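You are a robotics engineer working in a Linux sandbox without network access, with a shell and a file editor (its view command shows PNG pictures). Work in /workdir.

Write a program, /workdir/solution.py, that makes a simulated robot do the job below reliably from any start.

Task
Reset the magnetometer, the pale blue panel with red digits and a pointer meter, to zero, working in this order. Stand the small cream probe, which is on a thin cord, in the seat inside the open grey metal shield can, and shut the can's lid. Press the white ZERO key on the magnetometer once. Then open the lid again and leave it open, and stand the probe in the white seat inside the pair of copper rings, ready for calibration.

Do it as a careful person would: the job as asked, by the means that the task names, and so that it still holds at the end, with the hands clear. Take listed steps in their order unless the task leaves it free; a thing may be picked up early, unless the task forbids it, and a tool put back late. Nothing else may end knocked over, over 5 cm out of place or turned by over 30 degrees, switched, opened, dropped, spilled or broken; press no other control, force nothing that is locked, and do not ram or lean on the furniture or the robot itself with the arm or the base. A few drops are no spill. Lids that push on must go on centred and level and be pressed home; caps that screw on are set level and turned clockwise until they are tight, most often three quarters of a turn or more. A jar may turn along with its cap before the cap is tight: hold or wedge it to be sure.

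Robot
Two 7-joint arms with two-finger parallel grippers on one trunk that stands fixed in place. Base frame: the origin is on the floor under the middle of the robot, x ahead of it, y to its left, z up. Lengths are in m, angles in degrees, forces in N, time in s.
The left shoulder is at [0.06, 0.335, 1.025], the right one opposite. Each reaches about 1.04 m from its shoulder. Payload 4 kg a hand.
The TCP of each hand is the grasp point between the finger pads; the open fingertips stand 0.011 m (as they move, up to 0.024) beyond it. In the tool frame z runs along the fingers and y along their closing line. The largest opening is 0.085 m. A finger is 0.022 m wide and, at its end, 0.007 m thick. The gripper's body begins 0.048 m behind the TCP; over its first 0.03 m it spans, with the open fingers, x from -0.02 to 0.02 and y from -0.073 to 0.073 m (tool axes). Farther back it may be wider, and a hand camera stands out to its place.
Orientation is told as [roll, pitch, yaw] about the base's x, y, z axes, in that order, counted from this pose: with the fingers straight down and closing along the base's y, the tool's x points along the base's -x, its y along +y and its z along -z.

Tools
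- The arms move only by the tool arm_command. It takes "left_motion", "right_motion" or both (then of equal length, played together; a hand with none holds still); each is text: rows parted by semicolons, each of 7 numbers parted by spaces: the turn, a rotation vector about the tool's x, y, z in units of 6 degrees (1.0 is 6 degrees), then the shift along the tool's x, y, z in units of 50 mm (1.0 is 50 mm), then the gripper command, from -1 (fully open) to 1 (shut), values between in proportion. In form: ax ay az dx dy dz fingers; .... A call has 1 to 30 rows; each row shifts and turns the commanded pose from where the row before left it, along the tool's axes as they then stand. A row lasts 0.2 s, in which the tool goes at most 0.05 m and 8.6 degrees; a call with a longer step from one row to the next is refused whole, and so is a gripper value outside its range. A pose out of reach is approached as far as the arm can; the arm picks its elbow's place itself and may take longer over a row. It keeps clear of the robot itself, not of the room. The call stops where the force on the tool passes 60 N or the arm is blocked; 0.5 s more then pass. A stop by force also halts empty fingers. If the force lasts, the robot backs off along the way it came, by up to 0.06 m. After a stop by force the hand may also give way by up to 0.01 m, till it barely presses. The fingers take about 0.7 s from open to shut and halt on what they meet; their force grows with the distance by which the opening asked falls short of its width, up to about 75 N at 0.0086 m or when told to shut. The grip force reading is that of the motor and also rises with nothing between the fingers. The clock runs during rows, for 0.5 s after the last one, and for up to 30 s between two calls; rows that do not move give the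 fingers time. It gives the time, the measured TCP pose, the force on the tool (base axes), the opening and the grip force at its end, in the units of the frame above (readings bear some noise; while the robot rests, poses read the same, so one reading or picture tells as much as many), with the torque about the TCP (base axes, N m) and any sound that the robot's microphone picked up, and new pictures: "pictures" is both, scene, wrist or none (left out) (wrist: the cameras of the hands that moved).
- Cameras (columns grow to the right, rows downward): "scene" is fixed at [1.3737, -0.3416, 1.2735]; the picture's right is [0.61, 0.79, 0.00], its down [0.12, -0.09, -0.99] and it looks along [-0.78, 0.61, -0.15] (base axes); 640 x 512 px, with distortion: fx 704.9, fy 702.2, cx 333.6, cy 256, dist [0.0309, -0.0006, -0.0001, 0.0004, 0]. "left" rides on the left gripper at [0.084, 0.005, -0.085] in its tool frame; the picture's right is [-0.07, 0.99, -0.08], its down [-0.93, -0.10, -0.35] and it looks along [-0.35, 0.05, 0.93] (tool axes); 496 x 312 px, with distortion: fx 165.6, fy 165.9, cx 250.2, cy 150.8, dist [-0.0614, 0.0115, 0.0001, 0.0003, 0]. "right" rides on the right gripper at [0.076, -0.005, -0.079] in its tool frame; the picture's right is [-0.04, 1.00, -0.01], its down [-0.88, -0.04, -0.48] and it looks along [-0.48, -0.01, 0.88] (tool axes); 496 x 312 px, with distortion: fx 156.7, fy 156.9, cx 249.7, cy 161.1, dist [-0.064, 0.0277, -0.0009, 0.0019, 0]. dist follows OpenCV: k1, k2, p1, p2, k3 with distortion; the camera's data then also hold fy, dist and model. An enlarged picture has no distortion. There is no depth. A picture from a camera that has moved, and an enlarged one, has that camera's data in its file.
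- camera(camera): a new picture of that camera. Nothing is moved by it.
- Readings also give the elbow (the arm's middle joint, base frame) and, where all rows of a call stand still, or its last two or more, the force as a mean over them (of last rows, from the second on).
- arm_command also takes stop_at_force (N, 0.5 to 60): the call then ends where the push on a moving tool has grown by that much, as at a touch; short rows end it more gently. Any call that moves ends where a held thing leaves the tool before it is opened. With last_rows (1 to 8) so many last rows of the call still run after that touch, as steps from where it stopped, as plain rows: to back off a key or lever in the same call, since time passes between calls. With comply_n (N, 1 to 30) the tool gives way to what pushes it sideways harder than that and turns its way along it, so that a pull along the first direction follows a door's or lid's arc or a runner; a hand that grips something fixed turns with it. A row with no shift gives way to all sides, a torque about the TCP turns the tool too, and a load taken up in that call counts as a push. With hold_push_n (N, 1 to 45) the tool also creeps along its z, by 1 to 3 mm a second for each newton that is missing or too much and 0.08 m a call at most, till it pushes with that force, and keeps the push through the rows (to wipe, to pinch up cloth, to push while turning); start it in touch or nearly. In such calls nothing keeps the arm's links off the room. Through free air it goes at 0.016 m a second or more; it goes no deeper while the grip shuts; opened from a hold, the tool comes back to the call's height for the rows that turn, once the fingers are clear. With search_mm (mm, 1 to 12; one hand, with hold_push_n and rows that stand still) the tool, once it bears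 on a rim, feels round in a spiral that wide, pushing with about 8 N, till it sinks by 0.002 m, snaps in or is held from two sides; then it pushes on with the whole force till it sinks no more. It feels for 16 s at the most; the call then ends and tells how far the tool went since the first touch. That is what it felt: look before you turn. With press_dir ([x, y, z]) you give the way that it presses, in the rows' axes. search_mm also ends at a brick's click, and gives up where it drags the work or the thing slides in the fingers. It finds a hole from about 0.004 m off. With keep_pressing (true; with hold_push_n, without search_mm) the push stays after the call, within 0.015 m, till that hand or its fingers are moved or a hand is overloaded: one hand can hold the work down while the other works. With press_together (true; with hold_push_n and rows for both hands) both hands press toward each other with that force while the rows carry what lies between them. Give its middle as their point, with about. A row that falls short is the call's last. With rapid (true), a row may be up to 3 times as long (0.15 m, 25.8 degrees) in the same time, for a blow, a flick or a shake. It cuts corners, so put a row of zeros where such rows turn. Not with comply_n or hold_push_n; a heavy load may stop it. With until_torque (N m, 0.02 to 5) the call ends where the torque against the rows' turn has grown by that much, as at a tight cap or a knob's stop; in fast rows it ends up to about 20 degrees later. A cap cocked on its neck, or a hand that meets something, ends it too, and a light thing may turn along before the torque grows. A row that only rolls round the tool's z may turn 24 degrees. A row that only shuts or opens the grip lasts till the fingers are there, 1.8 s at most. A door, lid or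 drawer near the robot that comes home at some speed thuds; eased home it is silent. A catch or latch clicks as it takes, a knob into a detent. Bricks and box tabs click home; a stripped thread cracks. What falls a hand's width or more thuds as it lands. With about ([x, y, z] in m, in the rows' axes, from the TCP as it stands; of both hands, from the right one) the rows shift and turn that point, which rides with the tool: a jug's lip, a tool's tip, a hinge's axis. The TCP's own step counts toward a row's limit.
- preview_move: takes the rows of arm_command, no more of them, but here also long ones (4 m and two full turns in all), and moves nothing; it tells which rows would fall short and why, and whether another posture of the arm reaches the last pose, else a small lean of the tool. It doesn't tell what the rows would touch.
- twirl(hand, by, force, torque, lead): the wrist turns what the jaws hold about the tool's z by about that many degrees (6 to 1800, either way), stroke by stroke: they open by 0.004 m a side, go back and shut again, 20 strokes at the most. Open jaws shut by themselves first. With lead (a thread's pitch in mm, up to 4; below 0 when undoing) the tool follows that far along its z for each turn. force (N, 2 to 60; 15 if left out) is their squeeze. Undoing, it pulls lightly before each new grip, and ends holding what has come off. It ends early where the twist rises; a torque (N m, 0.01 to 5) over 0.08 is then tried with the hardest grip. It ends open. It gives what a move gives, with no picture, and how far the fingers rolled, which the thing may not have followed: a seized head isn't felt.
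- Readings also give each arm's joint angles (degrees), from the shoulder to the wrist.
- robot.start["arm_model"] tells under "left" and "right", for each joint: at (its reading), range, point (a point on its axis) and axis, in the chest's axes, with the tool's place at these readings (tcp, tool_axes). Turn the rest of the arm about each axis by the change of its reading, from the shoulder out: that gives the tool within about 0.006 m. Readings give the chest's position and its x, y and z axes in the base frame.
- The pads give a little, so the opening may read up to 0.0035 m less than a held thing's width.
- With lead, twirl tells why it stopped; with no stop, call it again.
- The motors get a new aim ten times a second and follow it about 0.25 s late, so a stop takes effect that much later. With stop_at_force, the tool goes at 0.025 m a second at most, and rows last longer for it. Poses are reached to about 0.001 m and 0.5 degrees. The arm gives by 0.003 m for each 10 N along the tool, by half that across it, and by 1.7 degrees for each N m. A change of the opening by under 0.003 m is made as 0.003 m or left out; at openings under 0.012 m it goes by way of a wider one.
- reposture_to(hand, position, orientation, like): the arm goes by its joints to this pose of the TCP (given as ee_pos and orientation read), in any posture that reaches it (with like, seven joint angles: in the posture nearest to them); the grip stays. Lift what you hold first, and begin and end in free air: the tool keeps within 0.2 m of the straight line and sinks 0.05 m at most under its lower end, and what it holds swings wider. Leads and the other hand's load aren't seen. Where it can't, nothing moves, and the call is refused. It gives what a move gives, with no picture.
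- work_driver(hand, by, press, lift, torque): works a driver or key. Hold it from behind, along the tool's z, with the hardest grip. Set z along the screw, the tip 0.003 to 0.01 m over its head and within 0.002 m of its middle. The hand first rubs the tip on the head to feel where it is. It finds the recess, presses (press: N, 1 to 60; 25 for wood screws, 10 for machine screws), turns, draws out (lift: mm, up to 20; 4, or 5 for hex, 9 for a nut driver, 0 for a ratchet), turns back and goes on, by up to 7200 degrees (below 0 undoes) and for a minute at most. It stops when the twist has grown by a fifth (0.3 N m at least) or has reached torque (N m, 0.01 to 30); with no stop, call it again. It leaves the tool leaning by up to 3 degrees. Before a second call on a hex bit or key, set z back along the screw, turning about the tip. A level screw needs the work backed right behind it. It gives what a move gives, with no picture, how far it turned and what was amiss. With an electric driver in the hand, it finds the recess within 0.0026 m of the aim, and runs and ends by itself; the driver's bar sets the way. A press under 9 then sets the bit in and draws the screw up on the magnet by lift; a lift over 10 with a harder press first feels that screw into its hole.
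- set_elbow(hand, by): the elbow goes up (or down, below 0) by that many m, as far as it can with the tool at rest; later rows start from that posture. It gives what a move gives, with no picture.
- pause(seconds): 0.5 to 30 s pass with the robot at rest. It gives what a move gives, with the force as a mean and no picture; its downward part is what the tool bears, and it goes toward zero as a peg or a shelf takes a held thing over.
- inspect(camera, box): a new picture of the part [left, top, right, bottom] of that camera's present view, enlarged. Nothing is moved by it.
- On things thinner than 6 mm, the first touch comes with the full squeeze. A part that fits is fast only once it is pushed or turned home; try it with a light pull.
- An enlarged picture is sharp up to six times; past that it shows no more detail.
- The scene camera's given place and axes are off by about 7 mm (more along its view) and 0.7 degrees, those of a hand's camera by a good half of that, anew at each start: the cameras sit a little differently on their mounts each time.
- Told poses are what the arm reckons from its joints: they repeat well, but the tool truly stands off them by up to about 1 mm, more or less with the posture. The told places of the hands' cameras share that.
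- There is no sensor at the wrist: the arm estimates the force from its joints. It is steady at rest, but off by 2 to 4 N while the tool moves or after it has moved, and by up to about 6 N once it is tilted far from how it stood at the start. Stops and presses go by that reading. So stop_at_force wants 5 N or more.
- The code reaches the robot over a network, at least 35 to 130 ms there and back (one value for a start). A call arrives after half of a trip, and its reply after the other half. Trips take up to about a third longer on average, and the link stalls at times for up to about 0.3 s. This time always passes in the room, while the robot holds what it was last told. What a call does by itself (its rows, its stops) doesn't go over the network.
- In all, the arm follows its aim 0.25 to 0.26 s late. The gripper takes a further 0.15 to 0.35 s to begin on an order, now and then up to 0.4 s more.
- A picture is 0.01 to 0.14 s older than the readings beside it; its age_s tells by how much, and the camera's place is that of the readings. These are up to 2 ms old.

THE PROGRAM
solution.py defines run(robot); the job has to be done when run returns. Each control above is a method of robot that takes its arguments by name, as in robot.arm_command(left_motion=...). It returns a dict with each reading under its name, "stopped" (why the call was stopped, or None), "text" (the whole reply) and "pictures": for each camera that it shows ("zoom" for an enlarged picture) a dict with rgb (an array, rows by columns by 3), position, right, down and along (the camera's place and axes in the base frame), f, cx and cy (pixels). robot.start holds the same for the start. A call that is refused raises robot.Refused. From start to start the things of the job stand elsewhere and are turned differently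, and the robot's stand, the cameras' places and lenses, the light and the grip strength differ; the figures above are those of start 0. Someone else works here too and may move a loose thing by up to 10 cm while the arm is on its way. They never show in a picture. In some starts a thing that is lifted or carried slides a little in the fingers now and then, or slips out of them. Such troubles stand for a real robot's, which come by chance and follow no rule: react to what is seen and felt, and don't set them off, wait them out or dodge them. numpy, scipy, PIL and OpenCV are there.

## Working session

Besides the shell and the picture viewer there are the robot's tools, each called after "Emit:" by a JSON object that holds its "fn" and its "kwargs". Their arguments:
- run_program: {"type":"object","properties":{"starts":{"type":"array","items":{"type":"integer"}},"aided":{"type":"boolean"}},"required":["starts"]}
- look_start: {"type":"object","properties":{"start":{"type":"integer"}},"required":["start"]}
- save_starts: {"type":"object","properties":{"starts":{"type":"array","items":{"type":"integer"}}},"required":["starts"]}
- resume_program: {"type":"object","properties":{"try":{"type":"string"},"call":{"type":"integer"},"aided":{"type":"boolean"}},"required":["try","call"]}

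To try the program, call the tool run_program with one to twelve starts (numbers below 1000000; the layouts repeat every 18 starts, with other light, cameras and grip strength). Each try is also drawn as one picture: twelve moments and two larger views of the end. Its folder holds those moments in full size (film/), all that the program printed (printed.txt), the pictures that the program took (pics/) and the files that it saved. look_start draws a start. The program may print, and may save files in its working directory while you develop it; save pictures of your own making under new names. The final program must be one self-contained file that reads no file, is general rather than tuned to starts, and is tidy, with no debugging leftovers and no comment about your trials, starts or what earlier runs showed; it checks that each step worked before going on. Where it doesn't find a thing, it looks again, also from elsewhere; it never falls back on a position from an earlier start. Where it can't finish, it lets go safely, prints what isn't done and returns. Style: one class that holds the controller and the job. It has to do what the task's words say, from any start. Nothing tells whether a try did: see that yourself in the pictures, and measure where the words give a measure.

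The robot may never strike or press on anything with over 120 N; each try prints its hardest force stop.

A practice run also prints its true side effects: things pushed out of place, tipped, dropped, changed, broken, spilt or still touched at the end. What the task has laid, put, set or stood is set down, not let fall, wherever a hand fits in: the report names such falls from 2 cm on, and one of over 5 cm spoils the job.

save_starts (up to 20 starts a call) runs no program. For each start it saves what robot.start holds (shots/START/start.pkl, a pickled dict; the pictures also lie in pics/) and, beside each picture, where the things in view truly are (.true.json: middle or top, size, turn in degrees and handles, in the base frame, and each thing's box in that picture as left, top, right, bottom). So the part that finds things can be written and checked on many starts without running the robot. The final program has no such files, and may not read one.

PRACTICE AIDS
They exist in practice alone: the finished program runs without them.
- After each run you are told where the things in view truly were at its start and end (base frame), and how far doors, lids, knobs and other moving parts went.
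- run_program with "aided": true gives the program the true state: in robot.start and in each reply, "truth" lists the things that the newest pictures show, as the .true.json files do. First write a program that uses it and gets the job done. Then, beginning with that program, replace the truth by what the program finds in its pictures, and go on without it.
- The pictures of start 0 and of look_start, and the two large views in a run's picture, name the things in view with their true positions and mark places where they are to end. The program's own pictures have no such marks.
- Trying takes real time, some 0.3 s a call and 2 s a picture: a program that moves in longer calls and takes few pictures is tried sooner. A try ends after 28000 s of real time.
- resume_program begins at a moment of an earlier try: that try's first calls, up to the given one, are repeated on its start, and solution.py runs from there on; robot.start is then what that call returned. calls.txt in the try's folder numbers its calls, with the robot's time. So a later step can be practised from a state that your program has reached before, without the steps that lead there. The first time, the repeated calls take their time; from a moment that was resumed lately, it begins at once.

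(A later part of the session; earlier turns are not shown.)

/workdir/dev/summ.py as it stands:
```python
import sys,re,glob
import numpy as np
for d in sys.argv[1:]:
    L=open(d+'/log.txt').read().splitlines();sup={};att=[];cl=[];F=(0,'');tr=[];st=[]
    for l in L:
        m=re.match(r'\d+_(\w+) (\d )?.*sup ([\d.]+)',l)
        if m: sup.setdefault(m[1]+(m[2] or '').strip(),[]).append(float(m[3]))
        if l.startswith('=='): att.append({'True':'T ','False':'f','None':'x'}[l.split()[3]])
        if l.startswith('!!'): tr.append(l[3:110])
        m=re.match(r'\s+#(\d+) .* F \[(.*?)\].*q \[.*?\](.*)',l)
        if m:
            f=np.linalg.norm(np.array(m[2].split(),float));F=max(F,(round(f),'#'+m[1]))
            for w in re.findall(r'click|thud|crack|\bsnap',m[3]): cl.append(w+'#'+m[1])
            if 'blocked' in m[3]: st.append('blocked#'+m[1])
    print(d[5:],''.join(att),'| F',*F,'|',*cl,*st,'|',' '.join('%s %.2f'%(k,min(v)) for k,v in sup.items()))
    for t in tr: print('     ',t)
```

```bash
cd /workdir && python3 dev/summ.py $(ls -d runs/* | tail -12) | sed 's/ 0\./ ./g; s/click//g' | cut -c1-170
```

```text
031_start249 T T T T fT T fT T T x | F 16 #87 | #87 #105 | pads1 .97 COIL2 .77 CAN2 .71 LID .74 CAN1 .72 WINDOW2 .79 loc2 .96 loc1 .89 PROBE2 .92 KEYS2 .90 COIL1 .76
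031_start250 T T T T fT T fT T T x | F 16 #88 | #88 #106 | pads1 .97 COIL2 .76 CAN2 .76 LID .77 CAN1 .68 WINDOW2 .93 loc2 .92 loc1 .96 PROBE2 .90 KEYS2 .92 COIL1 .80
031_start251 T T T T fT T fT T T x | F 10 #130 | #88 #106 | pads1 .97 COIL2 .76 CAN2 .74 LID .71 CAN1 .82 WINDOW2 .97 loc2 .94 loc1 .97 PROBE2 .82 KEYS2 .91 COIL1 .82
031_start252 T T T T fT T fT T T x | F 13 #131 | #89 #107 | pads1 .99 COIL2 .77 CAN2 .75 LID .74 CAN1 .89 WINDOW2 .91 loc2 .96 loc1 .97 PROBE2 .84 KEYS2 .92 COIL1 .77
031_start253 T T T T fT T fT T T x | F 12 #89 | #89 #107 | pads1 .95 COIL2 .72 CAN2 .75 LID .70 CAN1 .72 WINDOW2 .70 loc2 .94 loc1 .92 PROBE2 .87 KEYS2 .92 COIL1 .81
031_start254 T T T T fT T fT T T x | F 16 #125 | #89 #107 | pads1 .96 COIL2 .72 CAN2 .70 LID .72 CAN1 .81 WINDOW2 .54 loc2 .94 loc1 .97 PROBE2 .82 KEYS2 .90 COIL1 .87
031_start255 T T T T fT T fT T T x | F 6 #159 | #92 #110 | pads1 .95 COIL2 .74 CAN2 .74 LID .68 CAN1 .76 WINDOW2 .93 loc2 .94 loc1 .86 PROBE2 .86 KEYS2 .93 COIL1 .69
031_start256 T T T T fT T fT T T x | F 10 #89 | #89 #107 | pads1 .95 COIL2 .79 CAN2 .68 LID .74 CAN1 .66 WINDOW2 .68 loc2 .89 loc1 .89 PROBE2 .76 KEYS2 .92 COIL1 .79
031_start257 T T T T fT T fT xT T x | F 14 #93 | #93 #113 | pads1 .97 COIL2 .59 CAN2 .65 LID .73 CAN1 .84 WINDOW2 .72 loc2 .90 loc1 .88 PROBE2 .76 KEYS2 .88 COIL1 .79
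      Trouble: the probe slipped
031_start258 T T T T fT T fT T T x | F 26 #96 | #96 #116 | pads1 .95 COIL2 .75 CAN2 .76 LID .73 CAN1 .54 WINDOW2 .93 loc2 .97 loc1 .88 PROBE2 .72 KEYS2 .90 COIL1 .74
031_start259 T T T T fT T fT T T x | F 12 #135 | #93 #111 | pads1 .96 COIL2 .69 CAN2 .72 LID .71 CAN1 .87 WINDOW2 .94 loc2 .97 loc1 .99 PROBE2 .89 KEYS2 .89 COIL1 .81
031_start260 T T T T fT T fT xxT T x | F 14 #132 | #89 #107 | pads1 .97 COIL2 .71 CAN2 .74 LID .71 CAN1 .82 WINDOW2 .85 loc2 .88 loc1 .94 PROBE2 .87 KEYS2 .86 COIL1 .82
      Trouble: the probe slipped
      Trouble: the probe slipped
```

```bash
cd /workdir && cat dev/build.sh && dev/build.sh && wc -l solution.py && sed -n 1,420p solution.py
```

```text
#!/bin/bash
# build.sh [dev files...]
cd /workdir; python3 - "$@" <<'P'
import glob,sys
s='\n\n\n'.join(open(f).read().strip('\n') for f in sorted(glob.glob('src/*.py')))+'\n'
open('dev/clean.py','w').write(s)
open('solution.py','w').write(s+''.join(open(f'dev/{f}.py').read() for f in sys.argv[1:]))
P
python3 -c "import solution" ; rm -rf __pycache__; wc -l dev/clean.py
1314 dev/clean.py
1314 solution.py
"""Zero a magnetometer: probe into the shield can, lid shut, ZERO key, lid open, probe into the rings.

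Poses are 4 x 4 matrices in the base frame. Each thing has a frame of its own, with x along the
bench, y toward the panels and z up, and is found by fitting its shape to the pictures.
"""
import functools
import itertools
from collections import Counter, namedtuple
from contextlib import suppress

import cv2
import numpy as np
from scipy import ndimage, optimize
from scipy.sparse import csgraph
from scipy.spatial.transform import Rotation

View = namedtuple("View", "image pose focal centre dist blockers")
Shape = namedtuple("Shape", "blocks edges bevel contrast")
Fit = namedtuple("Fit", "pose support")
Grip = namedtuple("Grip", "quarter tool opening cost")

UP = np.array([0.0, 0.0, 1.0])
NO_SHIFT = np.zeros((1, 3))


# ---------------------------------------------------------------- poses

def frame(position, rotation):
    pose = np.eye(4)
    pose[:3, :3], pose[:3, 3] = rotation, position
    return pose


def shift(x, y, z):
    return frame((x, y, z), np.eye(3))


def turn(axis, degrees):
    return frame((0, 0, 0), Rotation.from_euler(axis, degrees, degrees=True).as_matrix())


def inverse(pose):
    return frame(-pose[:3, 3] @ pose[:3, :3], pose[:3, :3].T)


def place(pose, points):
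    return np.asarray(points, float) @ pose[:3, :3].T + pose[:3, 3]


def nudge(pose, step):
    """Shift along and turn about the pose's own axes (m, rad)."""
    return pose @ frame(step[:3], Rotation.from_rotvec(step[3:]).as_matrix())


def step_between(start, end):
    change = inverse(start) @ end
    return np.r_[change[:3, 3], Rotation.from_matrix(change[:3, :3]).as_rotvec()]


def line(start, end, stride, sweep=8.0):
    """Evenly spaced poses after start, up to end, at most stride (m) and sweep (degrees) apart."""
    step = step_between(start, end)
    count = int(max(np.linalg.norm(step[:3]) / stride, np.degrees(np.linalg.norm(step[3:])) / sweep)) + 1
    return [nudge(start, step * (index + 1) / count) for index in range(count)]


def unit(vectors):
    return vectors / (np.linalg.norm(vectors, axis=-1, keepdims=True) + 1e-12)


def span(low, high, spacing):
    return np.linspace(low, high, int(round((high - low) / spacing)) + 1)


def grid(*axes):
    return np.stack(np.meshgrid(*axes, indexing="ij"), axis=-1).astype(float)


def cube(half, spacing):
    return grid(*[span(-half, half, spacing)] * 3).reshape(-1, 3)


# ---------------------------------------------------------------- shapes

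def slab(half_x, half_y, bottom, top):
    return (-half_x, -half_y, bottom), (half_x, half_y, top)


def walls(outer, inner, bottom, top):
    return [((-outer, -outer, bottom), (-inner, outer, top)), ((-outer, -outer, bottom), (outer, -inner, top)),
            ((-outer, inner, bottom), (outer, outer, top)), ((inner, -outer, bottom), (outer, outer, top))]


def outline(block, spacing, inset=0.004):
    """Points along a block's edges, each with the outward normals of the two faces that meet there."""
    corners, rows = np.array(block), []
    for along, first, second in ((0, 1, 2), (1, 2, 0), (2, 0, 1)):
        low, high = corners[0, along] + inset, corners[1, along] - inset
        for at, i, j in itertools.product(span(low, high, spacing) if high >= low else (), (0, 1), (0, 1)):
            row = np.zeros((3, 3))
            row[0, [along, first, second]] = at, corners[i, first], corners[j, second]
            row[1, first], row[2, second] = 2 * i - 1, 2 * j - 1
            rows.append(row)
    return np.array(rows)


def mouth(half, height, spacing):
    """The same for the inner edge of a square opening that faces up."""
    edges = outline(slab(half, half, height, height), spacing)
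    edges = edges[edges[:, 1:, 2].sum(axis=1) > 0]
    edges[:, 1:, :2] *= -1
    return edges


def fingertip(width):
    """How far the fingertips stand beyond the TCP at an opening."""
    return np.sqrt(0.0572 ** 2 - (width / 2 - 0.006) ** 2) - 0.0334


def solids(blocks, pose):
    """Blocks at a pose, as rows of: three axes, the middle and the half sizes."""
    blocks = np.array(blocks)
    rows = np.empty((len(blocks), 5, 3))
    rows[:, :3] = pose[:3, :3].T
    rows[:, 3] = place(pose, blocks.mean(axis=1))
    rows[:, 4] = np.abs(blocks[:, 1] - blocks[:, 0]) / 2
    return rows


def within(bodies, points):
    """Each point in each body's own axes."""
    axes = bodies[:, :3]
    return (points @ axes.reshape(-1, 3).T).reshape(len(points), -1, 3) - np.einsum("bij,bj->bi", axes, bodies[:, 3])


def clearance(bodies, points):
    """Least distance from the points to the bodies, below zero inside one."""
    beyond = np.abs(within(bodies, points)) - bodies[:, 4]
    return (np.linalg.norm(np.maximum(beyond, 0), axis=2) + np.minimum(beyond.max(axis=2), 0)).min()


def touches(bodies, points, margin):
    """Whether any point comes within a margin of the bodies; a few points and the near bodies are tried first."""
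    reach = np.einsum("bi,bij->bj", bodies[:, 4], np.abs(bodies[:, :3])) + abs(margin)
    near = bodies[((bodies[:, 3] + reach > points.min(axis=0)) & (bodies[:, 3] - reach < points.max(axis=0))).all(axis=1)]
    return len(near) > 0 and any(clearance(near, some) <= margin for some in (points[::13], points))


def in_sight(bodies, eye, points):
    """Which points have no body between them and the eye."""
    start = within(bodies, points)
    way = within(bodies, eye[None]) - start + 1e-12
    half = bodies[:, 4] - 0.0012
    first, second = (-half - start) / way, (half - start) / way
    enter, leave = np.minimum(first, second).max(axis=2), np.maximum(first, second).min(axis=2)
    return ~((enter < leave) & (leave > 0) & (leave < 1)).any(axis=1)


def make_shape(blocks, outlined, mouths=(), bevel=0.0008, spacing=0.005, contrast=0.08):
    """A solid of blocks with the edges to look for, how round they are and how clearly they should show."""
    edges = [outline(block, spacing) for block in outlined] + [mouth(*opening, spacing) for opening in mouths]
    return Shape(blocks, np.concatenate(edges), bevel, contrast)


def pads_shape(width):
    """The edges of the finger pads that face the hand's camera, without their rounded corners."""
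    tip, inner = fingertip(width) + 0.0014, width / 2 + 0.0005
    blocks = [((-0.0126, low, tip - 0.0404), (0.0126, low + 0.0054, tip)) for low in (inner, -inner - 0.0054)]
    edges = np.concatenate([outline(block, 0.0015, 0.001) for block in blocks])
    x, y, z = edges[:, 0].T
    facing = (x > 0.0125) | (np.isclose(np.abs(y), inner) & (z > tip - 0.039))
    return make_shape(blocks, blocks)._replace(edges=edges[facing & ((z < tip - 0.006) | (np.abs(x) < 0.006))])


def ring_points(radius, count):
    angles = np.radians(np.linspace(-60, 240, count))
    return np.array([(x, radius * np.cos(angle), 0.044 + radius * np.sin(angle))
                     for x in (-RING_GAP / 2, RING_GAP / 2) for angle in angles])


# The can and the coil count from the floor of their seat, the lid from its hinge, the probe from
# its foot (the cord leaves along x) and the magnetometer from the face of the ZERO key.
SEAT_DEPTH, RING_GAP = 0.03, 0.148
SEAT = walls(0.0215, 0.0165, 0, SEAT_DEPTH)
SEAT_OUTSIDE, SEAT_MOUTH = slab(0.0215, 0.0215, 0, SEAT_DEPTH), (0.0165, SEAT_DEPTH)
CAN_OVER_BENCH, COIL_OVER_BENCH, HOLDER_OVER_BENCH = 0.05, 0.075, 0.008
CAN = make_shape([slab(0.05, 0.05, -CAN_OVER_BENCH, 0), *walls(0.05, 0.045, 0, 0.06), *SEAT],
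                 [slab(0.0498, 0.0498, -CAN_OVER_BENCH, 0.06), SEAT_OUTSIDE], [(0.045, 0.06), SEAT_MOUTH])
PEDESTAL = slab(0.0245, 0.0245, -0.053, 0)
COIL = make_shape([slab(0.1, 0.1, -COIL_OVER_BENCH, -0.053), PEDESTAL, *SEAT,
                   *((point - 0.008, point + 0.008) for point in ring_points(0.095, 30))],
                  [PEDESTAL, SEAT_OUTSIDE], [SEAT_MOUTH], spacing=0.003)
SEATS = {"can": CAN, "coil": COIL}
HOLDER = [slab(0.025, 0.025, -HOLDER_OVER_BENCH, 0), *SEAT]
HINGE = shift(0, 0.052, 0.062)
TAB = ((-0.03, -0.117, 0.0435), (0.03, -0.102, 0.0485))
LID_BOX = np.add([slab(0.0498, 0.0498, 0.001, 0.048), slab(0.05, 0.05, 0.044, 0.048),
                  *walls(0.05, 0.045, 0.001, 0.048)[:3]], (0, -0.052, 0))
LID = make_shape([*LID_BOX[1:], TAB], [LID_BOX[0], TAB])
PROBE_WIDTH, PROBE_LENGTH, CORD_HEIGHT = 0.028, 0.09, 0.078
PROBE_BODY = slab(PROBE_WIDTH / 2, PROBE_WIDTH / 2, 0, PROBE_LENGTH)
PROBE = make_shape([PROBE_BODY], [PROBE_BODY], bevel=0.003, spacing=0.003, contrast=0.04)
STANDING_PROBE = PROBE._replace(edges=PROBE.edges[PROBE.edges[:, 0, 2] > 0.038])  # a seat may hide the rest
KEY_CAPS = [((x - 0.018, 0, -0.011), (x + 0.018, 0.005, 0.011)) for x in (0, 0.06)]
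KEYS = make_shape(KEY_CAPS, KEY_CAPS, spacing=0.002)
BLUE_KEY, DISPLAY = (0.06, 0, 0), (-0.06, 0.005, 0.0885)
DISPLAY_GLASS = np.add(slab(0.104, 0.0005, -0.0155, 0.0155), DISPLAY)
WINDOW = make_shape([DISPLAY_GLASS], [DISPLAY_GLASS])
CORD_ROOT = ((0.012, -0.0023, CORD_HEIGHT - 0.0023), (0.03, 0.0023, CORD_HEIGHT + 0.0023))
CORD = make_shape([PROBE_BODY], [CORD_ROOT], bevel=0.0023, spacing=0.001)
# The wall of panels, then the rows of knobs and the cord's socket that stand out of it.
RACK = [((-1.5, 0.006, -0.2), (1.5, 0.4, 0.4)), ((-1.5, -0.018, -0.03), (-0.068, 0.006, 0.04)),
        ((-1.5, -0.018, 0.18), (0.1, 0.006, 0.26)), ((0.18, -0.015, -0.035), (0.21, 0.006, -0.005))]
BLOCKS = {"can": CAN.blocks, "lid": LID.blocks, "coil": COIL.blocks, "holder": HOLDER, "probe": PROBE.blocks,
          "magnetometer": RACK}
WORK_WIDTH = 0.42  # The hands stay high farther than this to either side of the magnetometer.


# ---------------------------------------------------------------- pictures

# How far a guess may be off along (m) and about (rad) its own axes.
UPRIGHT = (0.02, 0.02, 0.02, 0, 0, 0.05)
LOOSE = (0.01, 0.01, 0.01, 0.05, 0.05, 0.05)
BETWEEN_PADS = (0.002, 0.01, 0.01, 0.05, 0, 0)
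UNTURNED = (0.005, 0.005, 0.005, 0, 0, 0)
SCENE_MOUNT = (0.007, 0.007, 0.012, 0.012, 0.012, 0.012)
WELL_SEEN = 0.4  # the share of a shape's edges that a fit has to find
GLARE = 235  # brighter than this in all colours, a picture shows nothing


def make_view(picture, correction, blockers):
    axes = Rotation.from_matrix(np.column_stack([picture["right"], picture["down"], picture["along"]]))
    return View(np.asarray(picture["rgb"], np.float32), frame(picture["position"], axes.as_matrix()) @ correction,
                np.array([picture["f"], picture.get("fy", picture["f"])]),
                np.array([picture["cx"], picture["cy"]]) - 0.5, picture.get("dist", (0, 0))[:2], blockers)


def project(view, points):
    """Pixels of points; those far out of the camera's field land far off the picture."""
    local = place(inverse(view.pose), points)
    flat = local[..., :2] / np.maximum(local[..., 2:], 1e-3)
    radius = np.minimum((flat ** 2).sum(axis=-1, keepdims=True), 4.0)
    pixels = flat * (1 + view.dist[0] * radius + view.dist[1] * radius ** 2) * view.focal + view.centre
    return np.where(radius < 4.0, pixels, -1000.0)


def on_picture(view, pixels, margin=0):
    return ((pixels >= margin) & (pixels <= np.array(view.image.shape[1::-1]) - 1 - margin)).all(axis=-1)


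def pixels_per_metre(view, point):
    return view.focal[0] / max(place(inverse(view.pose), point)[2], 0.05)


def sample(image, pixels):
    """Image values at pixels, zero off the picture."""
    flat = pixels.reshape(-1, 2).astype(np.float32)
    padded = np.pad(flat, ((0, -len(flat) % 1024), (0, 0))).reshape(-1, 1024, 2)
    values = cv2.remap(image, padded, None, cv2.INTER_LINEAR)
    return values.reshape(-1, *image.shape[2:])[:len(flat)].reshape(*pixels.shape[:-1], *image.shape[2:])


def blur(image, sigma):
    return cv2.GaussianBlur(image.astype(np.float32), (0, 0), sigma)


def slopes(view, sigma):
    """Gradients of the three log colours, to the right and downward: rows x columns x 3, twice."""
    smooth = blur(np.log(view.image + 25), sigma)
    return [cv2.Sobel(smooth, cv2.CV_32F, *order, scale=sigma / 3.2) for order in ((1, 0), (0, 1))]


def seen_edges(view, shape, pose):
    """The shape's edge points that a view shows, and the directions across them in the picture."""
    eye = view.pose[:3, 3]
    first, second = shape.edges[:, 1] @ pose[:3, :3].T, shape.edges[:, 2] @ pose[:3, :3].T
    corner, along = place(pose, shape.edges[:, 0]), np.cross(first, second)
    faces = np.stack([((eye - corner) * normal).sum(axis=1) > 0 for normal in (first, second)])
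    grazing = unit(np.cross(along, eye - corner))
    grazing *= np.sign((grazing * (first + second)).sum(axis=1, keepdims=True))
    outward = np.where(faces.all(axis=0)[:, None], unit(first + second), grazing)
    points = corner + shape.bevel * (outward - first - second)
    pixels = project(view, points)
    end_on = np.abs((along * unit(eye - corner)).sum(axis=1)) > 0.975
    shown = faces.any(axis=0) & ~end_on & on_picture(view, pixels, 6)
    if shape.bevel > 0.002:
        shown &= ~faces.all(axis=0)
    shown &= in_sight(np.concatenate([solids(shape.blocks, pose), view.blockers]), eye, corner)
    across = unit(project(view, points + 0.001 * along) - pixels)[:, ::-1] * (1, -1)
    return points[shown], across[shown]


def edge_maps(view, size, contrast):
    """Where the picture has edges, blurred by size (px), for each of twelve directions across them."""
    right, down = slopes(view, max(0.8, size / 2))
    xx, xy, yy = (right * right).sum(axis=2), (right * down).sum(axis=2), (down * down).sum(axis=2)
    power = xx + yy + 1e-9
    shares = (0.5 + ((xx - yy) / 2 * np.cos(angle) + xy * np.sin(angle)) / power
              for angle in np.arange(12, dtype=np.float32) * np.pi / 6)
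    return [blur(np.square(share * share * share) * power / (power + 2.25 * contrast ** 2), size / 2)
            for share in shares]


def edge_scorer(views, shape, chance=0.0):
    """A function that tells how well the pictures' edges agree with the shape, for each offset of a pose."""
    sparse = shape._replace(edges=shape.edges[::1 + 2 * (len(shape.edges) // 250)])
    maps = functools.cache(lambda index, size: edge_maps(views[index], size, shape.contrast))

    def score(pose, offsets, slack):
        total = np.zeros(len(offsets))
        for index, view in enumerate(views):
            points, across = seen_edges(view, sparse, pose)
            size = 1.5 ** round(np.log(np.clip(slack * pixels_per_metre(view, pose[:3, 3]), 1, 20)) / np.log(1.5))
            sectors = np.round(np.arctan2(across[:, 1], across[:, 0]) / np.pi * 12).astype(int) % 12
            for sector in np.unique(sectors):
                pixels = project(view, offsets[:, None] + points[sectors == sector])
                found = sample(maps(index, size)[sector], pixels) - chance
                total += found.sum(axis=1) / max(len(points), len(sparse.edges) / 6)
        return total

    return score


def best_pose(score, poses, offsets, slack):
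    """The best of all the poses, each shifted by each of the offsets."""
    scores = np.array([score(pose, offsets, slack) for pose in poses])
    which, offset = np.unravel_index(scores.argmax(), scores.shape)
    return shift(*offsets[offset]) @ poses[which]


def match_edges(view, gradients, shape, pose, reach):
    """Pair edge points with the picture's edges: the gaps (m), their slopes by the pose, their strengths."""
    points, across = seen_edges(view, shape, pose)
    if not len(points):
        return np.zeros(0), np.zeros((0, 6)), np.zeros(0)
    pixels = project(view, points)
    rates = np.stack([((project(view, points + 1e-4 * axis) - pixels) * across).sum(axis=1) * 1e4
                      for axis in pose[:3, :3].T], axis=1)
    scale = np.linalg.norm(rates, axis=1, keepdims=True)
    gaps = np.linspace(-reach, reach, 61)
    tried = pixels[:, None] + (scale * gaps)[..., None] * across[:, None]
    right, down = (sample(gradient, tried) for gradient in gradients)
    contrast = np.linalg.norm(right * across[:, None, :1] + down * across[:, None, 1:], axis=2)
    askew = np.linalg.norm(right * across[:, None, 1:] - down * across[:, None, :1], axis=2)
    crest = (contrast >= ndimage.maximum_filter1d(contrast, 5, axis=1)) & (askew < 0.5 * contrast)
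    crest[:, [0, -1]] = False
    strength = crest * contrast ** 2 / (contrast ** 2 + shape.contrast ** 2)
    best = (strength * np.sqrt(contrast) * np.exp(-(gaps / reach) ** 2)).argmax(axis=1)
    normals, usable = rates / scale, sample(view.image, tried).min(axis=(1, 2)) < GLARE
    return (gaps[best][usable], np.hstack([normals, np.cross(place(inverse(pose), points), normals)])[usable],
            strength[np.arange(len(best)), best][usable])


def refine(views, shape, guess, doubt, reaches=(0.004, 0.004, 0.003, 0.002, 0.002, 0.0015, 0.0015)):
    """Fit a pose to the edges. doubt holds how far the guess may be off along and about its axes."""
    gradients = [slopes(view, 1.2) for view in views]
    stiffness = np.diag((0.0015 / np.maximum(doubt, 1e-7)) ** 2)
    pose = guess
    for reach in reaches:
        matches = [match_edges(view, gradient, shape, pose, reach) for view, gradient in zip(views, gradients)]
        gaps, rates, strength = (np.concatenate(parts) for parts in zip(*matches))
        step = np.zeros(6)
        for _ in range(4):
            weighted = rates.T * (strength / (1 + ((gaps - rates @ step) / (0.35 * reach)) ** 2))
            step = np.linalg.solve(weighted @ rates + stiffness,
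                                   weighted @ gaps - stiffness @ step_between(guess, pose))
        pose = nudge(pose, step)
    return Fit(pose, strength[np.abs(gaps - rates @ step) < 0.001].sum() / max(len(gaps), 20))


def fit_near(views, shape, guess, radius, doubt, variants=()):
    """Search round a rough pose and its variants (steps from it), then refine the best one."""
    edges = edge_scorer(views, shape)

    def score(pose, offsets, slack):
        strayed = np.linalg.norm(offsets, axis=1) / radius + 10 * np.linalg.norm(step_between(guess, pose)[3:])
        return edges(pose, offsets, slack) * (1 - 0.09 * strayed)

    for share in (1, 1 / 3):
        poses = [nudge(guess, share * np.array(variant)) for variant in variants]
        guess = best_pose(score, [guess, *poses], cube(share * radius, share * radius / 6), share * radius / 6)
    return refine(views, shape, guess, doubt)


def calibrate(camera, sightings):
    """The least change of a camera's pose by which each ray (in its axes) meets its point, the newest most nearly."""
    def misses(step):
        back = inverse(nudge(camera, step * SCENE_MOUNT))
        *older, newest = (unit(place(back, point)) - unit(ray) for ray, point in sightings)
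        return np.r_[step, np.ravel(older) / 0.0015, newest / 0.0003]

    return nudge(np.eye(4), optimize.least_squares(misses, np.zeros(6)).x * SCENE_MOUNT)


# ---------------------------------------------------------------- finding things roughly

def ramp(values, low, high):
    return np.clip((values - low) / (high - low), 0, 1).astype(np.float32)


def hues(view):
    """Log red over green and log green over blue, counted from the picture's prevailing cast."""
    red, green, blue = np.log(blur(view.image, 0.7) + 15).transpose(2, 0, 1)
    lit = green > np.median(green)
    return [hue - np.median(hue[lit]) for hue in (red - green, green - blue)]


def showing(views, tints, points):
    """How much of a colour each view shows at the points."""
    return np.array([sample(tint, project(view, points)).mean(axis=-1) for view, tint in zip(views, tints)])


def tint_score(views, tints, points, offsets):
    """The same over all views, for each offset of the points; views that agree count the most."""
    return np.log(np.maximum(showing(views, tints, offsets[..., None, :] + points), 0) + 0.2).sum(axis=0)


def spot_coil(views):
    """Where the pair of copper rings stands, anywhere in front of the robot."""
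    copper = [ramp(red - 0.2 * yellow, 0.04, 0.18) * ramp(red + yellow, 0.3, 0.55) for red, yellow in map(hues, views)]
```

```bash
cd /workdir && sed -n 420,800p solution.py
```

```text
    copper = [ramp(red - 0.2 * yellow, 0.04, 0.18) * ramp(red + yellow, 0.3, 0.55) for red, yellow in map(hues, views)]
    ridges = functools.cache(lambda size: [2 * (blur(tint, size) - blur(tint, 4 * size)) for tint in copper])
    rings, edges = ring_points(0.095, 16), edge_scorer(views, COIL)

    def score(pose, offsets, size):
        return tint_score(views, ridges(size), place(pose, rings), offsets)

    def settle(pose):
        for stride, size in ((0.012, 4), (0.006, 2), (0.003, 2)):
            turned = [pose @ turn("z", 500 * stride * step) for step in range(-2, 3)]
            pose = best_pose(score, turned, cube(3 * stride, stride), size)
        return pose

    def best(poses):
        return max(map(settle, poses), key=lambda pose: (score(pose, NO_SHIFT, 2) + edges(pose, NO_SHIFT, 0.008))[0])

    cells = grid(span(-0.1, 1.1, 0.035), span(-1.1, 1.1, 0.035), span(0.85, 1.03, 0.03)).reshape(-1, 3)
    rough = best(best_pose(score, [turn("z", yaw)], cells, 6) for yaw in range(-172, 0, 15))
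    coil = best(rough @ shift(x, 0, z) for x in (-RING_GAP, 0, RING_GAP) for z in (-0.04, 0, 0.04))
    if sum(showing(views, ridges(2), place(coil, rings)) > 0.15) < 2:
        raise RuntimeError("the copper rings are not seen")
    return coil


def spot_can(views, coil):
    """Where the can stands on the same bench as the coil."""
    offsets = grid(span(-0.05, 0.05, 0.007), span(-0.15, 0.15, 0.007), (-0.008, 0, 0.008)).reshape(-1, 3)
    offsets = offsets @ coil[:3, :3].T
    poses = [coil @ shift(side * along, 0, CAN_OVER_BENCH - COIL_OVER_BENCH)
             for side in (-1, 1) for along in span(0.2, 0.6, 0.1)]
    return best_pose(edge_scorer(views, CAN), poses, offsets, 0.006)


def spot_magnetometer(views, can):
    """Where the panel with the red digits and the blue key is."""
    tints = [hues(view) for view in views]
    digits = [blur(ramp(red - yellow, 0.2, 0.6) * ramp(red, 0.3, 0.6), 2.5) for red, yellow in tints]
    blue = [blur(ramp(red + yellow, -0.5, -0.8), 3) for red, yellow in tints]
    text = DISPLAY + grid(span(-0.075, 0.075, 0.025), [0], [0]).reshape(-1, 3)

    def score(pose, offsets, _):
        return (tint_score(views, digits, place(pose, text), offsets)
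                + 0.5 * tint_score(views, blue, place(pose, [BLUE_KEY]), offsets))

    offsets = grid(span(-0.6, 0.6, 0.008), span(0.1, 0.45, 0.008), span(0, 0.3, 0.008)).reshape(-1, 3)
    pose = best_pose(score, [can], offsets @ can[:3, :3].T, None)
    if sum(showing(views, digits, place(pose, text)) > 0.2) < 2:
        raise RuntimeError("the red digits are not seen")
    return pose


def bench_colour(view, bench):
    pixels = project(view, place(bench, grid(span(-0.4, 0.4, 0.01), span(-0.15, 0.15, 0.01), [0]).reshape(-1, 3)))
    colours = sample(view.image, pixels[on_picture(view, pixels)])
    return np.median(colours[colours[:, 2] >= np.median(colours[:, 2])], axis=0)


def cream(view, ground):
    """What is lighter and a little warmer than the ground colour."""
    red, green, blue = np.log((blur(view.image, 1) + 15) / (ground + 15)).transpose(2, 0, 1)
    return (ramp((red + green) / 2, -0.2, 0.15) * (0.2 + 0.8 * ramp(red - blue, 0.02, 0.08))
            * ramp(red - blue, 0.4, 0.25))


def spot_probes(views, tints, zone, seats, trace):
    """Points over the work zone that are cream in all views, likeliest first; high ones only round the seats."""
    cells = place(zone, grid(span(-WORK_WIDTH, WORK_WIDTH, 0.008), span(-0.48, -0.01, 0.008),
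                             span(0.014, 0.174, 0.008)).reshape(-1, 3))
    near_seat = np.linalg.norm(cells[:, None, :2] - [seat[:2, 3] for seat in seats], axis=2).min(axis=1) < 0.13
    cells = cells[near_seat | (cells[:, 2] < zone[2, 3] + PROBE_LENGTH)]
    blobs = [blur(tint, 2) - blur(tint, 25) for tint in tints]
    score = (tint_score(views, blobs, NO_SHIFT, cells) - 3 * cells[:, 2]
             - 2 * np.linalg.norm(cells[:, :2] - trace[:2, 3], axis=1))
    for _ in range(3):
        spot = cells[score.argmax()]
        score[np.linalg.norm(cells - spot, axis=1) < 0.06] = -np.inf
        yield spot


def fit_probe(views, tints, bench, spot, shape):
    """The pose round a cream spot of a probe that stands or, given its whole shape, of one that leans or lies."""
    standing = shape is STANDING_PROBE
    edges = edge_scorer(views, shape)
    tints = [blur(tint, 0.004 * pixels_per_metre(view, spot)) for view, tint in zip(views, tints)]
    core = np.outer(span(shape.edges[:, 0, 2].min() + 0.01, PROBE_LENGTH - 0.01, 0.01), UP)
    foot = shift(*-core.mean(axis=0))

    def colour(pose, offsets, _):
        height = place(pose, PROBE.edges[:, 0])[:, 2].min() + offsets[:, 2] - bench[2, 3]
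        return 0.25 * tint_score(views, tints, place(pose, core), offsets) - np.maximum(2 * height, -50 * height - 0.2)

    def score(pose, offsets, slack):
        return colour(pose, offsets, slack) + edges(pose, offsets, slack)

    def settle(pose):
        for stride, angle in ((0.003, 8), (0.0015, 4)):
            turns = np.outer((-angle, 0, angle), UP) if standing else cube(angle, angle)
            turned = [pose @ inverse(foot) @ turn("xyz", angles) @ foot for angles in turns]
            pose = best_pose(score, turned, cube(2 * stride, stride), stride)
            pose = best_pose(score, [pose], np.outer(span(-10, 10, 1) * stride, pose[:3, 2]), stride)
        return refine(views, shape, pose, (0.01, 0.01, 0.01, 0.1, 0.1, 0.1)).pose

    rough = []
    for lean, headings in [(0, 5)] if standing else [(22, 8), (45, 12), (68, 16), (90, 24)]:
        for heading in np.arange(headings) * 360 / headings:
            pose = frame(spot, bench[:3, :3]) @ turn("zyz", (-heading, lean, heading)) @ foot
            pose = best_pose(colour, [pose], cube(0.04, 0.005), None) @ turn("z", heading)
            rough.append(best_pose(score, [pose @ turn("z", roll) for roll in (0, 22, -22, 45)],
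                                   cube(0.016, 0.004), 0.004))
    rough.sort(key=lambda pose: -score(pose, NO_SHIFT, 0.004)[0])
    return max(map(settle, rough[:8]), key=lambda pose: score(pose, NO_SHIFT, 0.0015)[0])


def is_probe(views, tints, bodies, fit):
    """Whether a fit is good, lies outside the bodies, and two views show cream where the probe should be."""
    core = place(fit.pose, np.outer(span(0.01, PROBE_LENGTH - 0.01, 0.005), UP))
    creamy = [(in_sight(view.blockers, view.pose[:3, 3], core) & (sample(tint, project(view, core)) > 0.1)).mean()
              for view, tint in zip(views, tints)]
    return fit.support > 0.72 and clearance(bodies, core) > 0.003 and sorted(creamy)[-2] > 0.25


def face_cord(views, probe):
    """Of the eight poses that fill the same space, the one whose cord leaves where the pictures show it."""
    edges, root = edge_scorer(views, CORD, 0.35), shift(PROBE_WIDTH / 2, 0, CORD_HEIGHT)
    bends = [root @ turn("yz", angles) @ inverse(root) for angles in itertools.product((-20, 0, 20), repeat=2)]

    def dark_spot(view, face):
        eye, across = view.pose[:3, 3], place(face, np.outer(span(-0.005, 0.005, 0.001), (0, 1, 0)))
        shades = sample(view.image, project(view, across)).sum(axis=1) + 1
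        shown = unit(eye - face[:3, 3]) @ face[:3, 0] > 0.35 and in_sight(view.blockers, eye, across).all()
        return shown * (ramp(shades.max() / shades.min(), 1.1, 1.5) - 0.5)

    def score(pose):
        return (max(edges(pose @ bend, cube(0.002, 0.001), 0.001).max() for bend in bends)
                + 0.6 * sum(dark_spot(view, pose @ root) for view in views) + 0.2 * pose[2, 2])

    return max((probe @ end @ turn("z", quarter) for quarter in (0, 90, 180, 270)
                for end in (np.eye(4), shift(0, 0, PROBE_LENGTH) @ turn("x", 180))), key=score)


def fit_lid(views, can):
    """The lid's fit and how far it is open, in degrees."""
    swung = [can @ HINGE @ turn("x", -angle) for angle in range(0, 122, 2)]
    rough = best_pose(edge_scorer(views, LID), swung, NO_SHIFT, 0.003)
    fit = refine(views, LID, rough, (0.001, 0.001, 0.001, 0.1, 0, 0.003))
    return fit, -np.degrees(step_between(can, fit.pose)[3])


# ---------------------------------------------------------------- arms and hands

SHOULDERS = {"left": np.array([0.06, 0.335, 1.025]), "right": np.array([0.06, -0.335, 1.025])}
UPPER_ARM, FOREARM, HAND_LENGTH = 0.421, 0.314, 0.309
FINGERS_DOWN = np.diag([-1.0, 1.0, -1.0])
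REST_JOINTS = [0, -15, 0, 102, 0, 58, 0]
WIDE_OPEN, AROUND_PROBE, AROUND_TAB, ON_TAB = 0.085, 0.044, 0.078, 0.057
STANDOFF = 0.04
LID_OPEN, TAB_RADIUS = 108, 0.1225
PINCH = shift(-0.003, 0, fingertip(0.06) - 0.005)
FEELERS = 0.0038 * np.array([(0, 0), (0, -1), (0, 1), (0, 0), (0, -2), (0, 2), (1, 0), (-1, 0),
                             (1, 1), (-1, 1), (1, -1), (-1, -1)])


def pointing(tilt):
    """The tool closing along x, tilted from straight down toward y, with its camera on top."""
    return turn("x", tilt) @ turn("z", -90) @ frame((0, 0, 0), FINGERS_DOWN)


def rest_pose(hand, camera, swing=0):
    """Where a hand waits: high over the bench, and higher still if it would be in that camera's way."""
    axis = place(camera, np.outer(span(0, 1, 0.02), (0, 0, 1)))
    poses = [shift(*SHOULDERS[hand]) @ turn("z", swing - 90) @ shift(0, ahead, up) @ pointing(tilt)
             for ahead, up, tilt in ((0.38, 0.17, 35), (0.43, 0.36, 55))]
    return max(poses, key=lambda pose: min(clearance(solids(hand_blocks(WIDE_OPEN), pose), axis), 0.07))


def hand_blocks(width, margin=0.0):
    """The gripper in the tool frame; margin is added round all but the fingers."""
    half, tip = width / 2, fingertip(width)
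    finger = np.array([((-0.011, half, tip - 0.04), (0.011, half + 0.007, tip)),
                       ((-0.011, half, tip - 0.04), (0.011, half + 0.014, tip - 0.01)),
                       ((-0.02, half, tip - 0.065), (0.02, 0.043 + 0.35 * width, tip - 0.042)),
                       ((-0.02, 0, tip - 0.085), (0.02, 0.055 + 0.17 * width, tip - 0.065))])
    bulk = np.array([slab(0.02, 0.061 + 0.12 * width, -0.1, tip - 0.085), slab(0.044, 0.02, -0.36, -0.085),
                     slab(0.02, 0.044, -0.36, -0.085), ((0.04, -0.022, -0.16), (0.098, 0.022, -0.078)),
                     ((-0.057, -0.018, -0.12), (-0.03, 0.018, -0.08))])
    return np.concatenate([finger, np.sort(finger * (1, -1, 1), axis=1), bulk + [[-margin], [margin]]])


@functools.cache
def hand_points(width):
    return np.concatenate([outline(block, 0.01, 0)[:, 0] for block in hand_blocks(width, 0.007)])


def wrist_state(hand, pose):
    """With the elbow up: the wrist's place from the shoulder, and its swivel, bend and roll in degrees."""
    reach = place(pose, (0, 0, -HAND_LENGTH)) - SHOULDERS[hand]
    distance, side = np.linalg.norm(reach), unit(np.cross(UP, reach))
    dip = np.arccos(np.clip((distance ** 2 + FOREARM ** 2 - UPPER_ARM ** 2) / (2 * distance * FOREARM), -1, 1))
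    forearm = Rotation.from_rotvec(side * dip).apply(reach / distance)
    x, y, z = forearm @ pose[:3, :3]
    swivel = np.arctan2(pose[:3, 2] @ side, pose[:3, 2] @ np.cross(side, forearm))
    return reach, *np.degrees([swivel, np.arccos(np.clip(z, -1, 1)), np.arctan2(y, x)])


def strain(hand, pose):
    """How near the arm comes to one of its limits at a pose; from 1 on it is out of reach."""
    reach, swivel, bend, roll = wrist_state(hand, pose)
    return max(abs(np.linalg.norm(reach) - 0.5) / 0.225, 0.12 / np.hypot(*reach[:2]),
               abs(swivel) / 110, abs(bend - 62) / 52, abs(roll) / 165)


def effort(hand, poses, opening, bodies):
    """The cost of holding a hand at these poses; infinite where it is out of reach or would touch."""
    if (any(strain(hand, pose) >= 1 for pose in poses)
            or any(touches(bodies, place(pose, hand_points(opening)), 0.001) for pose in poses)):
        return np.inf
    return 3 * max(strain(hand, pose) for pose in poses) ** 10


def within_reach(hand, pose, limit):
    """The pose, drawn toward the shoulder if it strains the arm by more than the limit."""
    inward = -unit(wrist_state(hand, pose)[0] * (1, 1, 0))
    nearer = (shift(*pull * inward) @ pose for pull in span(0, 0.25, 0.005))
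    return next((near for near in nearer if strain(hand, near) <= limit), pose)


def crossing(hand, start, end):
    """A straight way on which the wrist rolls through the middle of its range, not past its stop."""
    middle = nudge(start, step_between(start, end) / 2)
    first, halfway, last = (wrist_state(hand, pose)[3] for pose in (start, middle, end))
    if abs(halfway - (first + last) / 2) > 45:
        middle = middle @ turn("z", halfway - (first + last) / 2)
    return line(start, middle, 0.03) + line(middle, end, 0.03)


def probe_grips():
    """Ways to hold the probe, each with a cost. The best stop just short of the cord and show the camera its foot."""
    ways = [(CORD_HEIGHT, tilt) for tilt in (5, 20, 30, 38, 45, 52, 60, 70, 80)]
    ways += [(0.042, tilt) for tilt in (65, 90, 115, 140)] + [(0.018, tilt) for tilt in (115, 140, 165)]
    for (height, tilt), quarter, roll in itertools.product(ways, (0, 90, 180, 270), (0, 180)):
        short = 0.004 if height == CORD_HEIGHT and quarter % 180 == 0 else -0.002
        tool = shift(0, 0, height) @ pointing(tilt) @ shift(0, 0, -fingertip(PROBE_WIDTH) - short) @ turn("z", roll)
        yield Grip(turn("z", quarter), tool, AROUND_PROBE, abs(tilt - 55) / 60 + roll / 180 + (height < CORD_HEIGHT) / 2)


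def askew_grips():
    """Ways to take the probe askew, good enough to fetch it out of a tight place."""
    choices = (0.014, 0.045, 0.07), range(30, 151, 20), range(0, 360, 18), (0, -22, 22, -45, 45), (0, 180), (0, 0.007)
    for height, tilt, around, skew, roll, depth in itertools.product(*choices):
        tool = (shift(0, 0, height) @ turn("z", around) @ pointing(tilt) @ turn("z", skew + roll)
                @ shift(0, 0, depth - fingertip(PROBE_WIDTH)))
        cost = abs((around + 45) % 90 - 45) / 25 + abs(skew) / 40 + abs(tilt - 90) / 150 + (depth == 0)
        yield Grip(np.eye(4), tool, round(0.048 + (skew / 300) ** 2, 3), cost)


def tab_grip(hinge, angle, tilts, along=0.0, radius=TAB_RADIUS):
    """The tool's pose when it pinches the lid's tab edge to edge; the tab pivots between the pads."""
    bearing = np.radians(angle + 22)
    return (hinge @ shift(along, -radius * np.cos(bearing), radius * np.sin(bearing))
            @ pointing(np.interp(angle, (0, LID_OPEN), tilts)) @ inverse(PINCH))


def key_touch(key, heading, tilt):
    """The tool's pose when the leading corner of its shut fingers meets the middle of the key."""
    aim = turn("z", heading) @ pointing(tilt)
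    inward = aim[1, :3]
    corner = np.array([0.007, np.clip(0.05 * inward[1], -0.006, 0.006), fingertip(0) - 0.004])
    return key @ aim @ shift(*-corner - 0.004 * inward * (1, 0, 1))


def lying_poses(spot):
    """The probe lying on a spot, at any heading, with its cord to either side or up."""
    lying = shift(0, PROBE_LENGTH / 2, PROBE_WIDTH / 2 - 0.002) @ turn("x", 90)
    return [spot @ turn("z", heading) @ lying @ turn("z", roll) for heading in range(0, 360, 45) for roll in (0, 90, 180)]


def cheapest(cost, *choices):
    best = min(itertools.product(*choices), key=lambda choice: cost(*choice))
    if cost(*best) == np.inf:
        raise RuntimeError("no hand can get there")
    return best


GRIPS, ASKEW_GRIPS = list(probe_grips()), list(askew_grips())


# ---------------------------------------------------------------- the job

class MagnetometerReset:
    """Controls the robot through the job. A step that goes wrong raises RuntimeError and is tried again."""

    def __init__(self, robot):
        self.robot = robot
        self.reading = robot.start
        self.hand = None  # the hand at work; the other one rests
        self.aim = None  # the pose that its next rows start from
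        self.opening = WIDE_OPEN
        self.grasp = None  # the probe's pose in the tool frame as it was taken, while the fingers have it
        self.load = None  # the same as it was last seen, till the hand has let go
        self.tried = Counter()
        self.clicks = 0
        self.retries = 0
        self.latched = False
        self.pressed = False
        self.poses = {}
        self.trace = None  # where the probe was last seen or felt
        self.lenses = {camera: make_view(picture, np.eye(4), None)
                       for camera, picture in robot.start["pictures"].items()}
        self.mounts = {hand: inverse(self.tool(hand)) @ self.lenses[hand].pose for hand in SHOULDERS}
        self.rest_poses = {hand: rest_pose(hand, self.lenses["scene"].pose) for hand in SHOULDERS}
        self.corrections = {}
        self.sightings = []
        self.grounds = {}
        self.overviews = [self.view(camera, picture, ()) for camera, picture in robot.start["pictures"].items()]

    def run(self):
        steps = [("finding the rings and the can", self.survey, 4),
                 ("finding the magnetometer", self.find_magnetometer, 3),
                 ("seeing that the lid is open", lambda: self.set_lid(LID_OPEN), 4),
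                 ("standing the probe in the can", lambda: self.stand_probe("can"), 10),
                 ("shutting the lid", lambda: self.set_lid(0), 5),
                 ("pressing ZERO", self.zero, 3),
                 ("opening the lid again", lambda: self.set_lid(LID_OPEN), 5),
                 ("standing the probe between the rings", lambda: self.stand_probe("coil"), 10),
                 ("seeing that the lid has stayed open", lambda: self.set_lid(LID_OPEN), 3)]
        for index, (_, step, attempts) in enumerate(steps):
            if not any(self.attempt(step, retries) for retries in range(attempts)):
                print("Not done:", "; ".join(name for name, _, _ in steps[index:]))
                break
        self.attempt(self.rest, 0)

    def attempt(self, step, retries):
        """Run a step, which tells whether it has seen its result; after trouble, let go."""
        self.retries = retries
        for action in (step, self.let_go):
            try:
                return action()
            except (RuntimeError, ValueError, self.robot.Refused) as trouble:
                print("Trouble:", trouble)
        return False

    # ------------------------------------------------------------ moving

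    def tool(self, hand=None):
        hand = hand or self.hand
        attitude = Rotation.from_euler("xyz", self.reading[f"{hand}_orientation"], degrees=True)
        return frame(self.reading[f"{hand}_ee_pos"], attitude.as_matrix() @ FINGERS_DOWN)

    def width(self, hand=None):
        return self.reading[f"{hand or self.hand}_width"]

    def follow(self, poses, **options):
        """Lead the tool through the poses, a row each. Tells whether it was stopped on the way."""
        steps = [step_between(start, end) for start, end in zip([self.aim, *poses], poses)]
        rows = [" ".join(f"{value:.5f}" for value in (*np.degrees(step[3:]) / 6, *step[:3] / 0.05,
                                                      1 - 2 * self.opening / WIDE_OPEN)) for step in steps]
        for first in range(0, len(rows), 30):
            self.reading = self.robot.arm_command(**{f"{self.hand}_motion": ";".join(rows[first:first + 30])}, **options)
            self.clicks += self.reading["text"].partition("heard:")[2].partition("\n")[0].count("click")
            if self.reading["stopped"]:
                break
        self.aim = self.tool() if self.reading["stopped"] else poses[-1]
        if self.grasp is not None and ("left the tool" in (self.reading["stopped"] or "") or self.width() < 0.02):
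            self.grasp = None
            raise RuntimeError("the probe slipped")
        return bool(self.reading["stopped"])

    def move(self, poses, **options):
        """Go through free air, and check that the tool has arrived."""
        stopped = self.follow(poses, **options)
        self.aim = self.tool()
        miss = step_between(self.aim, poses[-1])
        if stopped or np.linalg.norm(miss[:3]) > 0.01 or np.linalg.norm(miss[3:]) > 0.06:
            raise RuntimeError(self.reading["stopped"] or "the arm fell short of a pose")

    def push(self, goal, stride, force):
        """Go straight toward a pose until something resists. Tells whether it did."""
        return self.follow(line(self.aim, goal, stride), stop_at_force=force)

    def withdraw(self, goal):
        """Go straight out of a touch."""
```

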